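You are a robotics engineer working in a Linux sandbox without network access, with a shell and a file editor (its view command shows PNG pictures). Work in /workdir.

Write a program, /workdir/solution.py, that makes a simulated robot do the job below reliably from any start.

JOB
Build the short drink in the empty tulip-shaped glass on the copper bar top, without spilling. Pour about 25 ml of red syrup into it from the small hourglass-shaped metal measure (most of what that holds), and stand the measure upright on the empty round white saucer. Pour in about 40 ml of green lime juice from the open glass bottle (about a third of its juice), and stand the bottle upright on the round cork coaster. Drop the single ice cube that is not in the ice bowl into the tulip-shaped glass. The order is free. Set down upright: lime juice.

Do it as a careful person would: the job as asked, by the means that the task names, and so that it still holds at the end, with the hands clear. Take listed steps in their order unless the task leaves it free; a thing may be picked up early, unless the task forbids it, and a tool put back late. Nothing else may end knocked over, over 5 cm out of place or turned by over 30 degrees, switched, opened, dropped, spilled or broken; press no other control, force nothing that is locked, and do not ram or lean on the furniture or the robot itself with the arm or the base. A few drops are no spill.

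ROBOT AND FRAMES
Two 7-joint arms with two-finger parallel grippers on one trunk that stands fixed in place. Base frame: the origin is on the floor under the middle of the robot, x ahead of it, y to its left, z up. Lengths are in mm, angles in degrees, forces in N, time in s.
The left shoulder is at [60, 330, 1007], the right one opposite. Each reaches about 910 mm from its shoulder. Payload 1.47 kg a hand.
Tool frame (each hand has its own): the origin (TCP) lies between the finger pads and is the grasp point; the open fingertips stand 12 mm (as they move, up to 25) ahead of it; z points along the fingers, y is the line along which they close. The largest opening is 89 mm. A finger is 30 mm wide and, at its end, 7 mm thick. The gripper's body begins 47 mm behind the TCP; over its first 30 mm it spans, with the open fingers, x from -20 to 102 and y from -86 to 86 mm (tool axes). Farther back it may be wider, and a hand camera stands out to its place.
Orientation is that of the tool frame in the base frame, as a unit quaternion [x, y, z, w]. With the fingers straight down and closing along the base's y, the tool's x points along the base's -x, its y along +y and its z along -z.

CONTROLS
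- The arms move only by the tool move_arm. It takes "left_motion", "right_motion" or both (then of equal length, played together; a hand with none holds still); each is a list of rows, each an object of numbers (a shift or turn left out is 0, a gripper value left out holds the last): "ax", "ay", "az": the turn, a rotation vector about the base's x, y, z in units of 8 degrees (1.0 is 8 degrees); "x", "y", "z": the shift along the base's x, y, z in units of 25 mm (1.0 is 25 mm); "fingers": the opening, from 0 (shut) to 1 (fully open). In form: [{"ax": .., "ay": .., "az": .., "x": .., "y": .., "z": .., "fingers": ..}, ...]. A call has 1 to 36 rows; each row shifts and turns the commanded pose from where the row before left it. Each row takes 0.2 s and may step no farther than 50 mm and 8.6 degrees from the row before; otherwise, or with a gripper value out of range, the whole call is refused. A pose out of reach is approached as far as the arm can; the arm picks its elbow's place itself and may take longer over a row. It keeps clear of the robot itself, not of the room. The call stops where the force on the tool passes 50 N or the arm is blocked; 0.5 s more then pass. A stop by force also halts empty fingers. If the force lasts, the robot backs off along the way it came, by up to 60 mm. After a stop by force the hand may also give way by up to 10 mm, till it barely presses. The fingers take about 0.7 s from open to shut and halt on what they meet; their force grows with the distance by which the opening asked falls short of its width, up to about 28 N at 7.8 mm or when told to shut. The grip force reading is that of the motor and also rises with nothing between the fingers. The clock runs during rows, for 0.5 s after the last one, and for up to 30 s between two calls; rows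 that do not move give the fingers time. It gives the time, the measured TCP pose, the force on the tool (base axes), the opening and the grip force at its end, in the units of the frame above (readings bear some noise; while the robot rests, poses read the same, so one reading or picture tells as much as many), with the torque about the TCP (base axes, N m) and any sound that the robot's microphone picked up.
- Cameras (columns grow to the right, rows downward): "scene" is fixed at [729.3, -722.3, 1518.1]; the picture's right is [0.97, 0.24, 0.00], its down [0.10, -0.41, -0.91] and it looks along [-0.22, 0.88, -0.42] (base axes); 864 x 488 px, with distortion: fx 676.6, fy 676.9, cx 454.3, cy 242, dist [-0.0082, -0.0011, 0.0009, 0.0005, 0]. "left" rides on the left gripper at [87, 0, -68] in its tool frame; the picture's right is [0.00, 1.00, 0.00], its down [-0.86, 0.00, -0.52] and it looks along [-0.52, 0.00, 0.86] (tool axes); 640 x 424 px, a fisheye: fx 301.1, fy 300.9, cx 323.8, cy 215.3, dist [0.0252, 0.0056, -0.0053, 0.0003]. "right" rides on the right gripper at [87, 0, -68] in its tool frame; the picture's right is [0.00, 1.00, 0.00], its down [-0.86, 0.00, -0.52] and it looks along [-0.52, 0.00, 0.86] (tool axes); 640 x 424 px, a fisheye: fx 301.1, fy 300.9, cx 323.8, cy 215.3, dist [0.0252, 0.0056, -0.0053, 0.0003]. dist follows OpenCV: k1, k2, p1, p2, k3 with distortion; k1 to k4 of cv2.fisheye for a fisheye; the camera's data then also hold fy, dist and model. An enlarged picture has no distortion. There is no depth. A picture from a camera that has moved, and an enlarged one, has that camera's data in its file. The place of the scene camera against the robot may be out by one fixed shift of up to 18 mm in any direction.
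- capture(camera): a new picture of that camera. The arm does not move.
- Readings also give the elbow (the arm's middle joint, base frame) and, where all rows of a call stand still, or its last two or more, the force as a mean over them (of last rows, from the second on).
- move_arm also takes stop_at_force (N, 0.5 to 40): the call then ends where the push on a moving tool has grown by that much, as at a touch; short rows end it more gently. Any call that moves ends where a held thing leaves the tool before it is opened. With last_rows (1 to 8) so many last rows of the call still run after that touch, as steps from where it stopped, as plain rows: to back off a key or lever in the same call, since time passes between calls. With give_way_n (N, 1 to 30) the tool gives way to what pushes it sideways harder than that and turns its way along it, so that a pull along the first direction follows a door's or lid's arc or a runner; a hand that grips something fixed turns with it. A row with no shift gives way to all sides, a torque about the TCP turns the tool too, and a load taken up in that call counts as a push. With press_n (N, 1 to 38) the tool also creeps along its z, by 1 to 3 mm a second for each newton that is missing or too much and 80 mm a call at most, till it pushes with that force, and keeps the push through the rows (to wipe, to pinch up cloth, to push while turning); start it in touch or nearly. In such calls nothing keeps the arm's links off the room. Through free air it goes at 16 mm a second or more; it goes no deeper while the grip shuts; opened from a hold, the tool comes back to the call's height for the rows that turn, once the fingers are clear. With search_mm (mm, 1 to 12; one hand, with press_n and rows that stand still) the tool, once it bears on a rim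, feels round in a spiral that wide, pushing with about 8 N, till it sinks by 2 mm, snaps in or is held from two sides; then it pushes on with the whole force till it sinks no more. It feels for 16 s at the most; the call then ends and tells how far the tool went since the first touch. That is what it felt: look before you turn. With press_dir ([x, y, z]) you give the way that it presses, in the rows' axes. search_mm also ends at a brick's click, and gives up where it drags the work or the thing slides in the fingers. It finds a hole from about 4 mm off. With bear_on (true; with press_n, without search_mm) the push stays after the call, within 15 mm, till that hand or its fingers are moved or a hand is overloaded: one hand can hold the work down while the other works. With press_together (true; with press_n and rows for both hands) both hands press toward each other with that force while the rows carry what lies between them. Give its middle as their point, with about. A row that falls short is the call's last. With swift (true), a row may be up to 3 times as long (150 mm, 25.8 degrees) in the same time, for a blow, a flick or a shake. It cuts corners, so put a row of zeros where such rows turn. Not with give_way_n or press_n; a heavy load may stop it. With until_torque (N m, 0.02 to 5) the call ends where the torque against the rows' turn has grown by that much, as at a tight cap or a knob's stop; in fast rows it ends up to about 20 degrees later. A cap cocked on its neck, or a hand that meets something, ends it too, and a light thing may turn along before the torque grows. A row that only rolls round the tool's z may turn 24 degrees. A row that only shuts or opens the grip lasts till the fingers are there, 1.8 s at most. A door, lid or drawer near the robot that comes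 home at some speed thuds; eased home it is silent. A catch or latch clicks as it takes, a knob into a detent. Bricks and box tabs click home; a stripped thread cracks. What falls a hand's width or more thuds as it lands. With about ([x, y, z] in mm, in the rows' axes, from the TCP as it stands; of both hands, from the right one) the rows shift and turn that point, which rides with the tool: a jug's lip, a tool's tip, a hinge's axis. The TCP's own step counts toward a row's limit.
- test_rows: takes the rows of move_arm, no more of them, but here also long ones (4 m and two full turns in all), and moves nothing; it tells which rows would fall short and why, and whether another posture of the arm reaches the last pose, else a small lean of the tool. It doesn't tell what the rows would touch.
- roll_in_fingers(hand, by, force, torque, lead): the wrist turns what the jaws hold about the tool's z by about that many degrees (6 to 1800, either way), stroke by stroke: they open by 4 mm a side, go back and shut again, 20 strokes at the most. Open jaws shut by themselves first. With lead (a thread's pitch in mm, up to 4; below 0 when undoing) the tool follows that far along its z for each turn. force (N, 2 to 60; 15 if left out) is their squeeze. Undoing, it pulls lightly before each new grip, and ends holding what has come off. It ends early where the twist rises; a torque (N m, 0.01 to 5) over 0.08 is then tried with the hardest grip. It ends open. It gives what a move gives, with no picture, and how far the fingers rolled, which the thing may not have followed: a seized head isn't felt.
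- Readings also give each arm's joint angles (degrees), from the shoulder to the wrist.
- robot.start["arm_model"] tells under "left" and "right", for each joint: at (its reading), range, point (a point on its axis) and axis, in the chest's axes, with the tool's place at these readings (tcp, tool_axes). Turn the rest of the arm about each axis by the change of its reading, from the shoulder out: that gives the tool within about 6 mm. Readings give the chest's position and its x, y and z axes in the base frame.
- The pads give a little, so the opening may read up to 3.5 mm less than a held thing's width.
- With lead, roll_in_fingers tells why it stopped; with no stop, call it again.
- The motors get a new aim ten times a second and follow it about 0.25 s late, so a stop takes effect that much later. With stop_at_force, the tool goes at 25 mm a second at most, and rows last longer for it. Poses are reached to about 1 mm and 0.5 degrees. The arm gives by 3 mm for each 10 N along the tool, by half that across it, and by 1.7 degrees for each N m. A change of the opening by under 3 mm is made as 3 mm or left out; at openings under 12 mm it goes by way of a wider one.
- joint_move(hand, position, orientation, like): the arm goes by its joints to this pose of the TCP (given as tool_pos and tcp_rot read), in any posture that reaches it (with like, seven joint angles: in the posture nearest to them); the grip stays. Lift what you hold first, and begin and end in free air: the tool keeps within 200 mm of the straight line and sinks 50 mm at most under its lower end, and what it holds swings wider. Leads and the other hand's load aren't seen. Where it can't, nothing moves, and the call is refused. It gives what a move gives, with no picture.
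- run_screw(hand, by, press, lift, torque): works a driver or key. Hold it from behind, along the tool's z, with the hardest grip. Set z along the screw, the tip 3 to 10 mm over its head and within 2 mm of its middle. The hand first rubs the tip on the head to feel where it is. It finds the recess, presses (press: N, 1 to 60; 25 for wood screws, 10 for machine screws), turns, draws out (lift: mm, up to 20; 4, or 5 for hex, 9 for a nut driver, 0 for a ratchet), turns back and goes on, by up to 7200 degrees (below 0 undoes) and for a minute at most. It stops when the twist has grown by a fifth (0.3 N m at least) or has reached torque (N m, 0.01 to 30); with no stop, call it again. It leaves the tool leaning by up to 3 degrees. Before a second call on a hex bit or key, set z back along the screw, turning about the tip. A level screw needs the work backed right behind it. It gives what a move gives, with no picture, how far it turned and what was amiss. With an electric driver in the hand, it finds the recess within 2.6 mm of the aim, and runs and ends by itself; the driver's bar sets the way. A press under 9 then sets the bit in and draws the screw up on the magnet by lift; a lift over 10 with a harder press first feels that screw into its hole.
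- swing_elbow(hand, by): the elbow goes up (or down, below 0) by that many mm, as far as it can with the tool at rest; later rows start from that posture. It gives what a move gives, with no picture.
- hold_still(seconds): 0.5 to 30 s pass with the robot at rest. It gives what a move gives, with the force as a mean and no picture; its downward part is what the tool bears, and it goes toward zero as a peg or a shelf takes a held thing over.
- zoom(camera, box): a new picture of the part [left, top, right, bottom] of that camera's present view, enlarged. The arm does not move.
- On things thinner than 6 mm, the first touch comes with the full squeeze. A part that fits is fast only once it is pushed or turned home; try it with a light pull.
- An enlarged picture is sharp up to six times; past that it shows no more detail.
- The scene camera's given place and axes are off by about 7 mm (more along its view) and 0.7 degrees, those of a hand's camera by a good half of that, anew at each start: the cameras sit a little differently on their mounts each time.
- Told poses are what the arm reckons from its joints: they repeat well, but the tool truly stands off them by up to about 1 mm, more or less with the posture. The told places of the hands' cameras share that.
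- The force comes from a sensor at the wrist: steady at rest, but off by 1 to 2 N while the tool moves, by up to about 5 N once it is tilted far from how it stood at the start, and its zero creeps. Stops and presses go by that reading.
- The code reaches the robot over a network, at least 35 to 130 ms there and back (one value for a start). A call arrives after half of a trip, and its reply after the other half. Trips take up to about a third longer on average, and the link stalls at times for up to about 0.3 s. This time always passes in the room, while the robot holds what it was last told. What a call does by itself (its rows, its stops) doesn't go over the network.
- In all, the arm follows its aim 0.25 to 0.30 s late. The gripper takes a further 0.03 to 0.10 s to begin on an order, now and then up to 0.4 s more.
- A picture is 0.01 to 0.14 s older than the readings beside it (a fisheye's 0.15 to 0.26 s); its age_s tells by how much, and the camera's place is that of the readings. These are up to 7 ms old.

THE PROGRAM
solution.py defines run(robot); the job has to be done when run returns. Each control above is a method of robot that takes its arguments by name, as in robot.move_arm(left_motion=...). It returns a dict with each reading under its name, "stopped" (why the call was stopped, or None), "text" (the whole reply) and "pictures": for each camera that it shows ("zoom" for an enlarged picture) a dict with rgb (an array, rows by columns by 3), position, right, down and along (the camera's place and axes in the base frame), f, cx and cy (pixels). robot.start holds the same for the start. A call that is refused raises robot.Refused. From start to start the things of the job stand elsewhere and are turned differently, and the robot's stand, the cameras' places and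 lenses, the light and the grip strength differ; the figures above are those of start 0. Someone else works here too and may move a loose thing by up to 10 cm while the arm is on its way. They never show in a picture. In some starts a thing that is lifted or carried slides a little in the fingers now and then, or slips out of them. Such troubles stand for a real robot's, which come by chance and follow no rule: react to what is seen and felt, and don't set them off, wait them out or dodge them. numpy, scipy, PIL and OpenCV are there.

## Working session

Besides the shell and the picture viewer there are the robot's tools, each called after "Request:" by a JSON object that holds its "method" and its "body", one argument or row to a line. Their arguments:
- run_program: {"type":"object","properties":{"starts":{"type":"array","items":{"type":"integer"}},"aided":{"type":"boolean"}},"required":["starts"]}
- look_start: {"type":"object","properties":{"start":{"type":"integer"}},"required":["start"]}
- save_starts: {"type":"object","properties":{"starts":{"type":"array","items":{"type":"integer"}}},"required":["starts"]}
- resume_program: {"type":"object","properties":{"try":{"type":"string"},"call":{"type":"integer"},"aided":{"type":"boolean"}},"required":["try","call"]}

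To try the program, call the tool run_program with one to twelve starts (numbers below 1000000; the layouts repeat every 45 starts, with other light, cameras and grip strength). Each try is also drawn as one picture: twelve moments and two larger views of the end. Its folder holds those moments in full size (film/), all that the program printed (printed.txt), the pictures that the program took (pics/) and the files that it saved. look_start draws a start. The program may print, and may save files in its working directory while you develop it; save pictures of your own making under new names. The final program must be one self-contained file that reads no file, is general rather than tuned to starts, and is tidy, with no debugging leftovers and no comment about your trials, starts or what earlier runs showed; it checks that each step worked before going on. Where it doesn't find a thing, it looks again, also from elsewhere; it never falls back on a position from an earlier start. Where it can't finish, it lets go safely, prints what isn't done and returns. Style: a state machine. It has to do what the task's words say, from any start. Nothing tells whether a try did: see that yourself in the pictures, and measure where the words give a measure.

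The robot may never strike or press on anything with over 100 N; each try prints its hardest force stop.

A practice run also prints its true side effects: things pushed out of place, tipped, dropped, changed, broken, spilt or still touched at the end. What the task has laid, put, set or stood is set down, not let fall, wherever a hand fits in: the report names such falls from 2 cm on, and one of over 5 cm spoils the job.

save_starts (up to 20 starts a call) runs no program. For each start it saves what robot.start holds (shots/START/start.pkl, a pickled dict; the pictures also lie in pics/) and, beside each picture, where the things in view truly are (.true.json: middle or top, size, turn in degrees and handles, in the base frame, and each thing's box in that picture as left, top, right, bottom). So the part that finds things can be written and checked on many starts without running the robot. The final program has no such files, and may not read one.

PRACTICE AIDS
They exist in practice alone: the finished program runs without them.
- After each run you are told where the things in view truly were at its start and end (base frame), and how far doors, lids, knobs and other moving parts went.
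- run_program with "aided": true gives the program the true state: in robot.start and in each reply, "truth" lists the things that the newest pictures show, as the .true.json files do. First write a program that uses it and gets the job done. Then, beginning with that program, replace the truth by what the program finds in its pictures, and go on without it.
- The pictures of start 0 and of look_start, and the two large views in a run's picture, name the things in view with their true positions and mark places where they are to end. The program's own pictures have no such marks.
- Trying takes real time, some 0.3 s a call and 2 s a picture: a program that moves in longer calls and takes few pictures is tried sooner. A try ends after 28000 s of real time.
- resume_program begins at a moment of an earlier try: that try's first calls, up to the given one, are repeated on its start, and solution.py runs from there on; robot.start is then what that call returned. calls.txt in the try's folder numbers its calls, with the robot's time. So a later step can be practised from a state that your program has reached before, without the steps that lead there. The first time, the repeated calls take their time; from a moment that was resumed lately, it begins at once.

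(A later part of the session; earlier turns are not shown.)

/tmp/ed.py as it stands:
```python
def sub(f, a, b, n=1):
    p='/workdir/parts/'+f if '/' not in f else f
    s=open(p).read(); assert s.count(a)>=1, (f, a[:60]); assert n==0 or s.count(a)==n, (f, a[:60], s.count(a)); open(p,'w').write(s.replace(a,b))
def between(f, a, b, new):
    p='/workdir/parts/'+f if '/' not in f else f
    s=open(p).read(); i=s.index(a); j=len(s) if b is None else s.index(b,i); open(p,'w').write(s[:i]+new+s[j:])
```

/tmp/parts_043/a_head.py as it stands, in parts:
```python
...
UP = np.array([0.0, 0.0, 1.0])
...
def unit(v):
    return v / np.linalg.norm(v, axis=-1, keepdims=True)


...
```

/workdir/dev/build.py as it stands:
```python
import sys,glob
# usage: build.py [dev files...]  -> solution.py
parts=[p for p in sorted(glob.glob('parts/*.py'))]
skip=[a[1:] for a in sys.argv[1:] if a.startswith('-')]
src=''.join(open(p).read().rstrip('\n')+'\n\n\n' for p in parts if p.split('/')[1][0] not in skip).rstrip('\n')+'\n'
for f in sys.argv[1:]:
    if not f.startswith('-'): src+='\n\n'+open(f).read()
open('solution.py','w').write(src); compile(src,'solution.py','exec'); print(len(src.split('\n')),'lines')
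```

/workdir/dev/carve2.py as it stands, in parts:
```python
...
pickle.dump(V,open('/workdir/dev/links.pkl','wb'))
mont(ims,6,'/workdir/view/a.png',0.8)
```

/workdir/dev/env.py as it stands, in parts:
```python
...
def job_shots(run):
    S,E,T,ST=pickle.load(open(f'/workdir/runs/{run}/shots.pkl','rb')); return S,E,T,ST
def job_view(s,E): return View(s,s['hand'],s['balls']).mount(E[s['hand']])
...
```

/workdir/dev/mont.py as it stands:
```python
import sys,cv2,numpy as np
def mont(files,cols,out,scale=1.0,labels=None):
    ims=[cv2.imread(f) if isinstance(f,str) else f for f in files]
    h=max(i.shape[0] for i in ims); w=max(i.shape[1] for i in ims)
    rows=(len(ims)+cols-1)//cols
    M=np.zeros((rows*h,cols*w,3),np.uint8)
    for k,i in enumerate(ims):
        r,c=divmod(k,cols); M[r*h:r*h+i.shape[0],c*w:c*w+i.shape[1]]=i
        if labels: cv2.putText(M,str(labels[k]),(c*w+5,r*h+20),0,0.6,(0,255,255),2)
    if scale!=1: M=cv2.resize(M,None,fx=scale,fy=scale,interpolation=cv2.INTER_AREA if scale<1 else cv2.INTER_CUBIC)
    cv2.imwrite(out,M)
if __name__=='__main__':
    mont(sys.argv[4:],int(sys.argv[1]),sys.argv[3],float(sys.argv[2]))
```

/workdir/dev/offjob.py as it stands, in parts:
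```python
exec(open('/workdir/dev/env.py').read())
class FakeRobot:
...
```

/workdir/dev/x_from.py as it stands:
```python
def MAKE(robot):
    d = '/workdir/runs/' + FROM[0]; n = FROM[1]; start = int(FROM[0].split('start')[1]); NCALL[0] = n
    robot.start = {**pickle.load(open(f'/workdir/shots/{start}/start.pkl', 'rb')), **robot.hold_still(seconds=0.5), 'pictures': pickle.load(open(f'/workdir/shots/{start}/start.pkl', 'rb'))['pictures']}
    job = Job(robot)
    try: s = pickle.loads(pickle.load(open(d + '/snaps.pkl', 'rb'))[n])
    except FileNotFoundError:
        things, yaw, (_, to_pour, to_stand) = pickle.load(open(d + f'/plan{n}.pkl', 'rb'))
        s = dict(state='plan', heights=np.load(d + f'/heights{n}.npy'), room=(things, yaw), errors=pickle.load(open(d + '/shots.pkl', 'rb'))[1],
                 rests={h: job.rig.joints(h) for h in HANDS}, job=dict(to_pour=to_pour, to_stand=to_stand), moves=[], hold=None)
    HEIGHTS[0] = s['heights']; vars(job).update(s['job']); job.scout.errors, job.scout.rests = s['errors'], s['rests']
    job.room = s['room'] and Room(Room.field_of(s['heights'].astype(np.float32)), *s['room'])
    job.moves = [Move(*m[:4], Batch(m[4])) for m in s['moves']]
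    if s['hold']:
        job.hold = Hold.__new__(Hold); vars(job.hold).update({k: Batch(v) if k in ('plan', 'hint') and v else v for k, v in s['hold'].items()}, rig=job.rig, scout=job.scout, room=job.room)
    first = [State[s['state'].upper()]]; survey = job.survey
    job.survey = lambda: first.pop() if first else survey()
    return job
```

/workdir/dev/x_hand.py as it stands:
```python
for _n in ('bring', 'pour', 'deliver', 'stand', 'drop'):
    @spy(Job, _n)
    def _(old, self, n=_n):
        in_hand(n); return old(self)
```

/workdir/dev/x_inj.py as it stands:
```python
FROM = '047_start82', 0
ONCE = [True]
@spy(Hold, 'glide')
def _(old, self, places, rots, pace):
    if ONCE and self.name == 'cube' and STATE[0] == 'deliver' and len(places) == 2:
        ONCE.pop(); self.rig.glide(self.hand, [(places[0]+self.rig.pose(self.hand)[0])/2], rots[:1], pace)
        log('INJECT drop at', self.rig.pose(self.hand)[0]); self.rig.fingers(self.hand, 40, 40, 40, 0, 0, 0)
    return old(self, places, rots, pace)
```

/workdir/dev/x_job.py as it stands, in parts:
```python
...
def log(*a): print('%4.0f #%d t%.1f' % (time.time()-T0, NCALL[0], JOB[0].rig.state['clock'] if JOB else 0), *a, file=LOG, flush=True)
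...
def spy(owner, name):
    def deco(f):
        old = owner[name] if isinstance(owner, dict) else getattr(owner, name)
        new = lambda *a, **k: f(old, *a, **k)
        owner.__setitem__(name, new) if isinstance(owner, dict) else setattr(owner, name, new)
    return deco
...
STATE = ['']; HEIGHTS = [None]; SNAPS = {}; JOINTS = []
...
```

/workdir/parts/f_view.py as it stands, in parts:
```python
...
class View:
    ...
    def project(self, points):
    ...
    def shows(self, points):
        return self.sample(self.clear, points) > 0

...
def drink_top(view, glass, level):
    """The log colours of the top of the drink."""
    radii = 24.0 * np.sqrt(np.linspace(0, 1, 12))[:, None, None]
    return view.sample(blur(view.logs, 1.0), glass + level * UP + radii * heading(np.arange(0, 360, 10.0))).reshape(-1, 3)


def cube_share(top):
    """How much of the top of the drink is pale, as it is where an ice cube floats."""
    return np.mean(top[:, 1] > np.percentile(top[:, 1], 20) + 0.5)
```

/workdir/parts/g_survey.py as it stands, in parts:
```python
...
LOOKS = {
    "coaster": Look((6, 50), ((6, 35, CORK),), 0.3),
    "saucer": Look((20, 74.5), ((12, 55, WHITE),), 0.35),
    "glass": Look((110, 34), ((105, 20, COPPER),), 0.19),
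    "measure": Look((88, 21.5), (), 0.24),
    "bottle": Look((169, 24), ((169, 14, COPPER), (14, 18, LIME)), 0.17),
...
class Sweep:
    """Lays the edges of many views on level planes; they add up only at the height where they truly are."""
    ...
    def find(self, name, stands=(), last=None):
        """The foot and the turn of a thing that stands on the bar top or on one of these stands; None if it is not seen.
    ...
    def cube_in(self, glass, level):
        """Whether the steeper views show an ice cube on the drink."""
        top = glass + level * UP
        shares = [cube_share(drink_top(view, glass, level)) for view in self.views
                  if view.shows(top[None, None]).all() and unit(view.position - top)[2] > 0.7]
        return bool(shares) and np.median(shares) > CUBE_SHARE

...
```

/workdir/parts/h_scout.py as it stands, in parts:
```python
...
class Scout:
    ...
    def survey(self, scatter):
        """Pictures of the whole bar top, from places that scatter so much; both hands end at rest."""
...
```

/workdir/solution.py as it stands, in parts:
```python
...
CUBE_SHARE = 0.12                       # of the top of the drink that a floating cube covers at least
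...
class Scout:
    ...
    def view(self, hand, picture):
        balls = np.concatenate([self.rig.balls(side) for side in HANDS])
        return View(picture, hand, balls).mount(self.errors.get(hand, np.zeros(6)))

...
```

```bash
cd /workdir && sed -i "s/FROM = '047_start82', 0/FROM = '047_start82', 208/" dev/x_inj.py && cat >> dev/x_inj.py <<'E'
SHIFT = [True]
@spy(Job, 'take')
def _(old, self):
    if SHIFT: SHIFT.pop(); self.room.things['cube'] = self.room.things['cube'] + [25.0, -30.0, 0.0]; log('INJECT shift')
    return old(self)
E
ls shots | wc -l; sed -i "s/start = int(FROM\[0\].split('start')\[1\]);/start = int(FROM[0].split('start')[1]);/" dev/x_from.py; ls shots/82 2>&1 | head -2; python3 dev/build.py dev/x_job.py dev/x_from.py dev/x_hand.py dev/x_inj.py
```

```text
50
ls: cannot access 'shots/82': No such file or directory
2096 lines
```

Request:
{"method": "save_starts", "body": {
  "starts": [82]
}}

```text
shots/82: start.pkl, pics/000_scene.true.json, pics/000_right.true.json, pics/000_left.true.json
```

Request:
{"method": "resume_program", "body": {
  "try": "047_start82",
  "call": 208,
  "aided": true
}}

```text
start 82: the program ran to its end; ended at 733 s after 233 calls; force stops 0; side effects: none; picture: runs/049_start82/film.png
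truly, at the start (base frame, mm): spirit measure middle [707.0, 145.0, 984.0], turned -150.0 degrees; tulip glass middle [474.0, -16.0, 995.0], turned 141.0 degrees; saucer middle [727.0, 335.0, 950.0], turned -162.0 degrees; lime juice bottle middle [459.0, 205.0, 1025.0], turned -147.0 degrees; coaster middle [600.0, 83.0, 943.0], turned 74.0 degrees; ice cube middle [422.0, 314.0, 952.0], turned -73.0 degrees; nozzle cap middle [525.0, -238.0, 1113.0], turned 90.0 degrees; juice cup middle [472.0, -132.0, 975.0], turned 90.0 degrees; tin lid middle [666.0, -106.0, 1085.0], turned 118.0 degrees; hibiscus syrup bottle middle [525.0, -238.0, 1021.0], turned 90.0 degrees; mint sprig middle [438.0, 440.0, 1106.0], turned 64.0 degrees; cocktail strainer middle [418.0, -221.0, 947.0], turned 90.0 degrees; tea tin middle [666.0, -106.0, 1015.0], turned 118.0 degrees; shaker tin middle [515.0, -370.0, 1027.0], turned 90.0 degrees; long mocktail middle [438.0, 440.0, 1018.0], turned 90.0 degrees; bottle cap middle [406.0, 566.0, 1106.0], turned 100.0 degrees
truly, at the end (base frame, mm): spirit measure middle [726.0, 337.0, 990.0], turned -113.0 degrees; tulip glass middle [474.0, -16.0, 995.0], turned 141.0 degrees; saucer middle [727.0, 335.0, 950.0], turned -162.0 degrees; lime juice bottle middle [600.0, 82.0, 1030.0], turned 140.0 degrees; coaster middle [600.0, 83.0, 943.0], turned 74.0 degrees; nozzle cap middle [489.0, 536.0, 1113.0], turned 90.0 degrees; bottle cap middle [406.0, 566.0, 1106.0], turned 100.0 degrees; tin lid middle [627.0, 535.0, 1085.0], turned 59.0 degrees; steel straw middle [435.0, -730.0, 1043.0], turned 108.0 degrees; steel straw middle [440.0, -738.0, 1043.0], turned -38.0 degrees; mint sprig middle [438.0, 440.0, 1106.0], turned 64.0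 degrees; tea carafe middle [460.0, -610.0, 1065.0], turned 90.0 degrees; tea syrup bottle middle [489.0, 536.0, 1021.0], turned 90.0 degrees; glass bottle middle [406.0, 566.0, 1025.0], turned 100.0 degrees; straw pot middle [425.0, -745.0, 1002.0], turned 90.0 degrees; highball glass middle [630.0, -585.0, 1018.0], turned 90.0 degrees
Setback in state TAKE: the cube is not seen where it was.
Setback in state DELIVER: the cube slipped in the fingers.
```

```bash
cd /workdir && cut -c1-170 runs/049_start82/log.txt
```

```text
 731 #208 t378.6 INJECT shift
 731 #208 t378.6 TAKE
 742 #213 t387.8    confirm cube match 0.29 off [-18.    5.3] err [  5.2 -25.2]
 742 #213 t387.8   TROUBLE the cube is not seen where it was
 742 #213 t387.8 RECOVER cube right width 62.8
 746 #215 t392.1 SURVEY
 873 #302 t487.1    find coaster [598.7  83.5 940. ] err [-1.3  0.5]
 874 #302 t487.1    find saucer [725.1 335.4 940. ] err [-1.9  0.4]
 875 #302 t487.1    find glass [472.2 -15.6 940. ] err [-1.8  0.4]
 876 #302 t487.1    find measure [724.5 337.  946. ] err [-1.5 -0. ]
 877 #302 t487.1    find bottle [598.4  82.1 946. ] err [-1.6  0.1]
 878 #302 t487.1    find cube [420.3 313.4 940. ] err [-1.7 -0.6]
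 904 #302 t487.1 PLAN
 908 #302 t487.1    plan cR>S w26 p47 c3.5
 908 #302 t487.1 TAKE
 935 #307 t524.2    confirm cube match 0.60 off [0.7 0.3] err [-1.  -0.3]
 942 #311 t533.6    in hand deliver tilt 0 middle off [-0.1  0.2  1.1] w 26.0 F 27
 942 #311 t533.6 DELIVER cube right width 26.0
 948 #313 t539.8 INJECT drop at [ 435.3  224.  1110.9]
 950 #314 t542.2     move_arm ['heard: thud']
 954 #315 t546.0   TROUBLE the cube slipped in the fingers
 954 #315 t546.0 RECOVER cube right width 0.0
 963 #320 t556.6 SURVEY
1085 #407 t649.3    find coaster [598.7  83.6 940. ] err [-1.3  0.6]
1086 #407 t649.3    find saucer [725.1 335.4 940. ] err [-1.9  0.4]
1087 #407 t649.3    find glass [472.2 -15.6 940. ] err [-1.8  0.4]
1088 #407 t649.3    find measure [724.5 337.  946. ] err [-1.5 -0. ]
1089 #407 t649.3    find bottle [598.1  82.2 946. ] err [-1.9  0.2]
1089 #407 t649.3    cube share 0.05
1089 #407 t649.3    cube share 0.36
1089 #407 t649.3    cube share 0.42
1089 #407 t649.3    cube share 0.51
1089 #407 t649.3    cube share 0.09
1089 #407 t649.3    cube share 0.00
1089 #407 t649.3    cube share 0.03
1089 #407 t649.3    cube share 0.22
1089 #407 t649.3    cube share 0.25
1089 #407 t649.3    cube share 0.01
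1089 #407 t649.3    cube share 0.00
1091 #407 t649.3    find cube [536.6 250.3 940. ] err [-1.4  0.3]
1123 #407 t649.3 PLAN
1127 #407 t649.3    plan cR>S w26 p48 c3.5
1127 #407 t649.3 TAKE
1156 #412 t686.5    confirm cube match 0.60 off [0.1 0.1] err [-1.3  0.5]
1163 #416 t694.7    in hand deliver tilt 179 middle off [0.9 0.2 2.9] w 26.0 F 28
1163 #416 t694.7 DELIVER cube right width 26.0
1173 #419 t703.1    in hand drop tilt 179 middle off [1.  0.1 3. ] w 26.0 F 27
1173 #419 t703.1 DROP cube right width 26.0
1185 #425 t713.5    watch left away 623 elev 36 from 111 hidden 0.00
1186 #426 t713.5    confirm glass match 0.38 off [1.2 2.1] err [-0.6  2.5]
1187 #427 t713.5    top changed 0.21, pale before 0.00 after 0.03
1206 #432 t720.4    top changed 0.56, pale before 0.03 after 0.47
1219 #440 t732.9 END {} set()
```

```bash
cd /workdir && cat > dev/x_inj2.py <<'E'
FROM = '047_start82', 208
def EXTRA(job):
    STATE[0] = 'extra'; job.scout.survey(1.0); log('level', job.level)
E
python3 dev/build.py dev/x_job.py dev/x_from.py dev/x_hand.py dev/x_inj2.py
```

```text
2086 lines
```

Request:
{"method": "resume_program", "body": {
  "try": "047_start82",
  "call": 208,
  "aided": true
}}

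```text
start 82: the program ran to its end; ended at 537 s after 121 calls; force stops 0; side effects: none; picture: runs/050_start82/film.png
truly, at the start (base frame, mm): spirit measure middle [707.0, 145.0, 984.0], turned -150.0 degrees; tulip glass middle [474.0, -16.0, 995.0], turned 141.0 degrees; saucer middle [727.0, 335.0, 950.0], turned -162.0 degrees; lime juice bottle middle [459.0, 205.0, 1025.0], turned -147.0 degrees; coaster middle [600.0, 83.0, 943.0], turned 74.0 degrees; ice cube middle [422.0, 314.0, 952.0], turned -73.0 degrees; nozzle cap middle [525.0, -238.0, 1113.0], turned 90.0 degrees; juice cup middle [472.0, -132.0, 975.0], turned 90.0 degrees; tin lid middle [666.0, -106.0, 1085.0], turned 118.0 degrees; hibiscus syrup bottle middle [525.0, -238.0, 1021.0], turned 90.0 degrees; mint sprig middle [438.0, 440.0, 1106.0], turned 64.0 degrees; cocktail strainer middle [418.0, -221.0, 947.0], turned 90.0 degrees; tea tin middle [666.0, -106.0, 1015.0], turned 118.0 degrees; shaker tin middle [515.0, -370.0, 1027.0], turned 90.0 degrees; long mocktail middle [438.0, 440.0, 1018.0], turned 90.0 degrees; bottle cap middle [406.0, 566.0, 1106.0], turned 100.0 degrees
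truly, at the end (base frame, mm): spirit measure middle [726.0, 337.0, 990.0], turned -113.0 degrees; tulip glass middle [474.0, -16.0, 995.0], turned 141.0 degrees; saucer middle [727.0, 335.0, 950.0], turned -162.0 degrees; lime juice bottle middle [600.0, 82.0, 1030.0], turned 140.0 degrees; coaster middle [600.0, 83.0, 943.0], turned 74.0 degrees; nozzle cap middle [489.0, 536.0, 1113.0], turned 90.0 degrees; bottle cap middle [406.0, 566.0, 1106.0], turned 100.0 degrees; tin lid middle [627.0, 535.0, 1085.0], turned 59.0 degrees; steel straw middle [435.0, -730.0, 1043.0], turned 108.0 degrees; steel straw middle [440.0, -738.0, 1043.0], turned -38.0 degrees; tea carafe middle [460.0, -610.0, 1065.0], turned 90.0 degrees; mint sprig middle [438.0, 440.0, 1106.0], turned 64.0 degrees; tea syrup bottle middle [489.0, 536.0, 1021.0], turned 90.0 degrees; glass bottle middle [406.0, 566.0, 1025.0], turned 100.0 degrees; straw pot middle [425.0, -745.0, 1002.0], turned 90.0 degrees; highball glass middle [630.0, -585.0, 1018.0], turned 90.0 degrees
```

```bash
cd /workdir && export OMP_NUM_THREADS=1 OPENBLAS_NUM_THREADS=1; cat > /tmp/ci.py <<'E'
exec(open('/workdir/dev/env.py').read())
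ims=[];labs=[]
for run,sel in (('050_start82',lambda s:s['state']=='extra'),('049_start82',lambda s:s['state']=='survey' and s['call']>320)):
    S,E,T,ST=job_shots(run); V=[job_view(s,E) for s in S if sel(s)]; g=np.array([472.2,-15.6,940]); top=g+34*UP
    R=sorted([(np.degrees(np.arcsin(unit(v.position-top)[2])),i) for i,v in enumerate(V) if v.shows(top[None,None]).all()],reverse=True)[:10]
    for e,i in R:
        v=V[i]; sh=cube_share(drink_top(v,g,34.))
        im=cv2.resize(cv2.getRectSubPix(v.rgb,(70,70),tuple(map(float,v.project(top)))),(190,190),interpolation=cv2.INTER_CUBIC); ims.append(im[...,::-1]); labs.append('%.0f %.2f'%(e,sh))
    if run[:3]=='050':
        sw=Sweep(V); LOOKS['cube']=replace(LOOKS['cube'],least=0.0)
        for least in (0.02,0.05,0.08,0.11,0.15): LOOKS['cube']=replace(LOOKS['cube'],least=least); print(least,sw.find('cube'))
mont(ims,10,'view/a.png',labels=labs)
E
python3 /tmp/ci.py
```

```text
0.02 (array([ 798.5, -747.4,  940. ]), np.float64(-5.802735677119038))
0.05 (array([ 798.5, -747.4,  940. ]), np.float64(-5.802735677119038))
0.08 None
0.11 None
0.15 None
```

View /workdir/view/a.png

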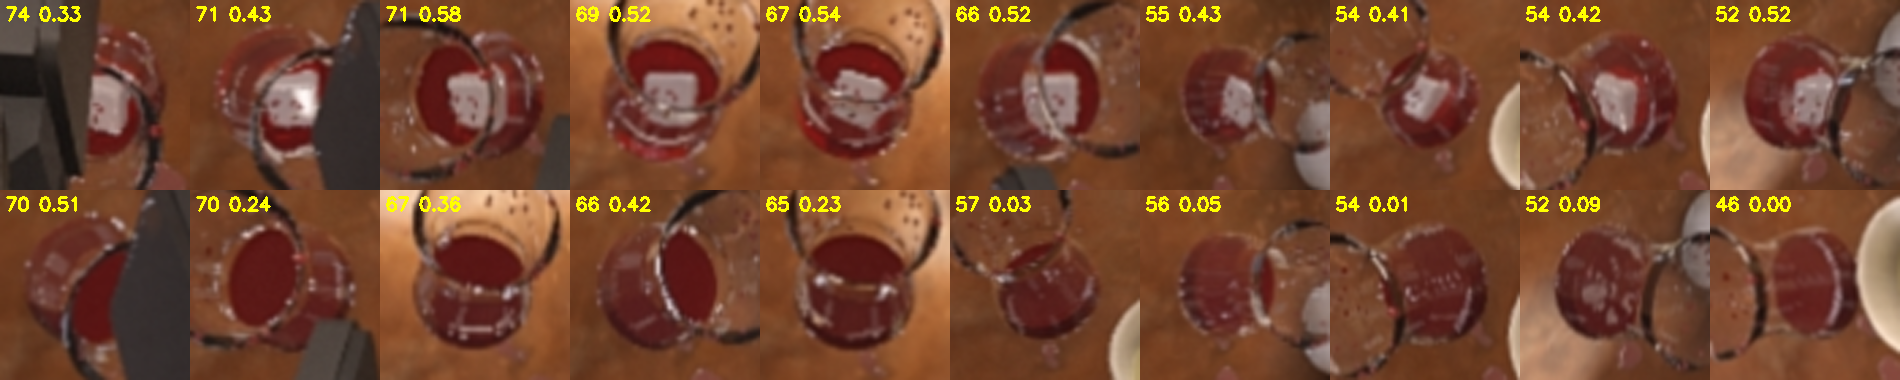

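```bash
cd /workdir && cat > /tmp/e4.py <<'E'
exec(open('/tmp/ed.py').read())
between('g_survey.py','    def cube_in(','    def clutter','''    def cube_in(self, glass, level):
        """Whether an ice cube shows on the drink in most of the steeper views; the rim can look like one in a few."""
        top = glass + level * UP
        shares = [cube_share(drink_top(view, glass, level)) for view in self.views
                  if view.shows(top[None, None]).all() and unit(view.position - top)[2] > 0.6]
        return bool(shares) and np.percentile(shares, 25) > CUBE_SHARE

''')
E
python3 /tmp/e4.py; cat dev/build.py; python3 dev/build.py; awk 'length>120{print FILENAME":"FNR": "$0}' parts/*.py; python3 -m pyflakes solution.py 2>&1 | head; python3 - <<'E'
import re,collections
s=open('/workdir/solution.py').read()
names=set(re.findall(r'(?:def|class) (\w+)',s))|set(re.findall(r'\b([A-Z][A-Z_]{2,})\b',s))
print([n for n in names if len(re.findall(r'\b'+n+r'\b',s))<2])
E
```

```text
import sys,glob
# usage: build.py [dev files...]  -> solution.py
parts=[p for p in sorted(glob.glob('parts/*.py'))]
skip=[a[1:] for a in sys.argv[1:] if a.startswith('-')]
src=''.join(open(p).read().rstrip('\n')+'\n\n\n' for p in parts if p.split('/')[1][0] not in skip).rstrip('\n')+'\n'
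for f in sys.argv[1:]:
    if not f.startswith('-'): src+='\n\n'+open(f).read()
open('solution.py','w').write(src); compile(src,'solution.py','exec'); print(len(src.split('\n')),'lines')
1930 lines
parts/c_arm.py:40:         self._take_as_zero(np.array(model["point"]) + chest, unit(np.array(model["axis"])), np.array(model["tcp"]) + chest,
parts/c_arm.py:44:         self.link_places = self.LINKS[:, 1:4] * [1.0, -np.sign(self.shoulder[1]), 1.0]      # the left arm is its mirror image
parts/c_arm.py:211:             squared = (mine[..., :3] ** 2).sum(-1)[..., None] + (theirs[:, :3] ** 2).sum(-1) - 2 * mine[..., :3] @ theirs[:, :3].T
parts/d_plan.py:213:         pulls = self.choose(plans, step + "_pulls", self.rng.choice([0.0, 0.0, 0.0, 30.0, 70.0, 140.0], (count, 2)), 10.0)
parts/d_plan.py:247:         plans = self.along(plans, *path, plans["width"], self.room.without(name, "glass"), held_points(plans, name), keep=100)
parts/d_plan.py:267:             gap = self.hand_gaps(plans, task.stand, plans["release"], yaw, height[:, None] * UP + SHARES * plans["way_out"])
parts/d_plan.py:274:         plans = plans.take((gap > 0) & self.hand_fits(*upright_pose(plans, plans["stand_at"], yaw), plans["release"], room))
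parts/e_rig.py:34:         return np.where(spare.min(1) > least, length * (1 + 6.0 * np.exp(-np.maximum(spare, -50.0) / 15.0).mean(1)) + 0.1, np.inf)
parts/e_rig.py:86:         (centres, radii, _, _), (place, rot) = self.arms[hand].body(self.joints(hand), self.opening(hand)), self.pose(hand)
parts/e_rig.py:120:             if stopped or np.linalg.norm(place - path[0][-1]) > 5.0 or np.linalg.norm(turn_between(rot, path[1][-1])) > 3.0:
parts/e_rig.py:194:         plans["cost"] += np.linalg.norm(plans["q"] - q, axis=1) + np.exp((0.2 - play) / 0.15) + 3.0 * np.exp(-spare / 20.0)
parts/f_view.py:150:     """How well a picture shows the lines of a thing in each of these nearby poses, and what share of them is in sight."""
parts/f_view.py:185:     """The foot and the turn of a thing as the picture shows it; Trouble if it is off the line of sight to this place."""
parts/f_view.py:216:         self.in_sight = (at_rim < shape.rim - 2.0) | (at_rim > shape.rim + 12.0)     # not behind the near part of the rim
parts/f_view.py:230:         return self.HEIGHTS[np.argmin(np.where(np.abs(self.HEIGHTS - near) < reach, (slopes * self.in_sight).sum(1), np.inf))]
parts/f_view.py:247:     return view.sample(blur(view.logs, 1.0), glass + level * UP + radii * heading(np.arange(0, 360, 10.0))).reshape(-1, 3)
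parts/g_survey.py:54:         return cv2.warpAffine(layer, self._mapping(i, height), self.SHAPE[::-1], flags=cv2.INTER_LINEAR | cv2.WARP_INVERSE_MAP)
parts/g_survey.py:72:         logs = [view.sample(view.logs, points[None])[0][view.shows(points[None])[0] & (unit(view.position - points)[:, 2] > 0.6)]
parts/g_survey.py:78:         """The foot and the turn of a thing that stands on the bar top or on one of these stands; None if it is not seen.
parts/g_survey.py:132:         heights = cv2.dilate(tops, np.ones((2, 2)))[np.ix_(rows.clip(0, self.SHAPE[0] - 1), columns.clip(0, self.SHAPE[1] - 1))]
parts/g_survey.py:144:                 np.maximum(rivals[i], cv2.warpAffine(strength, self._mapping(i, height), layer.shape[1::-1]), out=rivals[i])
parts/h_scout.py:48:         plans = camera_postures(rig.arms[hand], room, rig.joints(hand), eye + off[:, :3] * [25, 25, 15], yaw + off[:, 3] * 20,
parts/h_scout.py:95:         plans = camera_postures(rig.arms[hand], replace(self.sky, other=outlines + [0, 0, 0, 25.0]), rig.joints(hand), eyes,
parts/i_job.py:134:         """Takes the thing back the way that it came, higher if the fingers tell that it has sunk, and stands it down."""
parts/i_job.py:138:         sunk = heights[np.argmin(np.abs(2 * shape.radius_at(heights) - width))] - held_at if abs(width - self.width) > 3.0 else 0.0
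parts/i_job.py:327:         foot, yaw = confirm(self.scout.capture(hold.hand), hold.name, self.room.things[hold.name], hold.plan["stand_yaw"][0], 14.0)
python3.13: No module named pyflakes
['MORPH_CLOSE', '__len__', 'RETR_EXTERNAL', 'CHAIN_APPROX_SIMPLE', 'drop', 'WARP_INVERSE_MAP', 'TM_CCOEFF_NORMED', 'LUT', 'give_up', 'deliver', 'INTER_AREA', 'level_of']
```

```bash
cd /workdir; ls; wc -l parts/*.py; awk 'length>120{print FILENAME":"FNR": "$0}' parts/*.py
```

```text
dev
parts
pics
runs
shots
solution.py
start0
view
    90 parts/a_head.py
   167 parts/b_things.py
   216 parts/c_arm.py
   369 parts/d_plan.py
   195 parts/e_rig.py
   252 parts/f_view.py
   152 parts/g_survey.py
    99 parts/h_scout.py
   377 parts/i_job.py
  1917 total
parts/c_arm.py:40:         self._take_as_zero(np.array(model["point"]) + chest, unit(np.array(model["axis"])), np.array(model["tcp"]) + chest,
parts/c_arm.py:44:         self.link_places = self.LINKS[:, 1:4] * [1.0, -np.sign(self.shoulder[1]), 1.0]      # the left arm is its mirror image
parts/c_arm.py:211:             squared = (mine[..., :3] ** 2).sum(-1)[..., None] + (theirs[:, :3] ** 2).sum(-1) - 2 * mine[..., :3] @ theirs[:, :3].T
parts/d_plan.py:213:         pulls = self.choose(plans, step + "_pulls", self.rng.choice([0.0, 0.0, 0.0, 30.0, 70.0, 140.0], (count, 2)), 10.0)
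parts/d_plan.py:247:         plans = self.along(plans, *path, plans["width"], self.room.without(name, "glass"), held_points(plans, name), keep=100)
parts/d_plan.py:267:             gap = self.hand_gaps(plans, task.stand, plans["release"], yaw, height[:, None] * UP + SHARES * plans["way_out"])
parts/d_plan.py:274:         plans = plans.take((gap > 0) & self.hand_fits(*upright_pose(plans, plans["stand_at"], yaw), plans["release"], room))
parts/e_rig.py:34:         return np.where(spare.min(1) > least, length * (1 + 6.0 * np.exp(-np.maximum(spare, -50.0) / 15.0).mean(1)) + 0.1, np.inf)
parts/e_rig.py:86:         (centres, radii, _, _), (place, rot) = self.arms[hand].body(self.joints(hand), self.opening(hand)), self.pose(hand)
parts/e_rig.py:120:             if stopped or np.linalg.norm(place - path[0][-1]) > 5.0 or np.linalg.norm(turn_between(rot, path[1][-1])) > 3.0:
parts/e_rig.py:194:         plans["cost"] += np.linalg.norm(plans["q"] - q, axis=1) + np.exp((0.2 - play) / 0.15) + 3.0 * np.exp(-spare / 20.0)
parts/f_view.py:150:     """How well a picture shows the lines of a thing in each of these nearby poses, and what share of them is in sight."""
parts/f_view.py:185:     """The foot and the turn of a thing as the picture shows it; Trouble if it is off the line of sight to this place."""
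parts/f_view.py:216:         self.in_sight = (at_rim < shape.rim - 2.0) | (at_rim > shape.rim + 12.0)     # not behind the near part of the rim
parts/f_view.py:230:         return self.HEIGHTS[np.argmin(np.where(np.abs(self.HEIGHTS - near) < reach, (slopes * self.in_sight).sum(1), np.inf))]
parts/f_view.py:247:     return view.sample(blur(view.logs, 1.0), glass + level * UP + radii * heading(np.arange(0, 360, 10.0))).reshape(-1, 3)
parts/g_survey.py:54:         return cv2.warpAffine(layer, self._mapping(i, height), self.SHAPE[::-1], flags=cv2.INTER_LINEAR | cv2.WARP_INVERSE_MAP)
parts/g_survey.py:72:         logs = [view.sample(view.logs, points[None])[0][view.shows(points[None])[0] & (unit(view.position - points)[:, 2] > 0.6)]
parts/g_survey.py:78:         """The foot and the turn of a thing that stands on the bar top or on one of these stands; None if it is not seen.
parts/g_survey.py:132:         heights = cv2.dilate(tops, np.ones((2, 2)))[np.ix_(rows.clip(0, self.SHAPE[0] - 1), columns.clip(0, self.SHAPE[1] - 1))]
parts/g_survey.py:144:                 np.maximum(rivals[i], cv2.warpAffine(strength, self._mapping(i, height), layer.shape[1::-1]), out=rivals[i])
parts/h_scout.py:48:         plans = camera_postures(rig.arms[hand], room, rig.joints(hand), eye + off[:, :3] * [25, 25, 15], yaw + off[:, 3] * 20,
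parts/h_scout.py:95:         plans = camera_postures(rig.arms[hand], replace(self.sky, other=outlines + [0, 0, 0, 25.0]), rig.joints(hand), eyes,
parts/i_job.py:134:         """Takes the thing back the way that it came, higher if the fingers tell that it has sunk, and stands it down."""
parts/i_job.py:138:         sunk = heights[np.argmin(np.abs(2 * shape.radius_at(heights) - width))] - held_at if abs(width - self.width) > 3.0 else 0.0
parts/i_job.py:327:         foot, yaw = confirm(self.scout.capture(hold.hand), hold.name, self.room.things[hold.name], hold.plan["stand_yaw"][0], 14.0)
```

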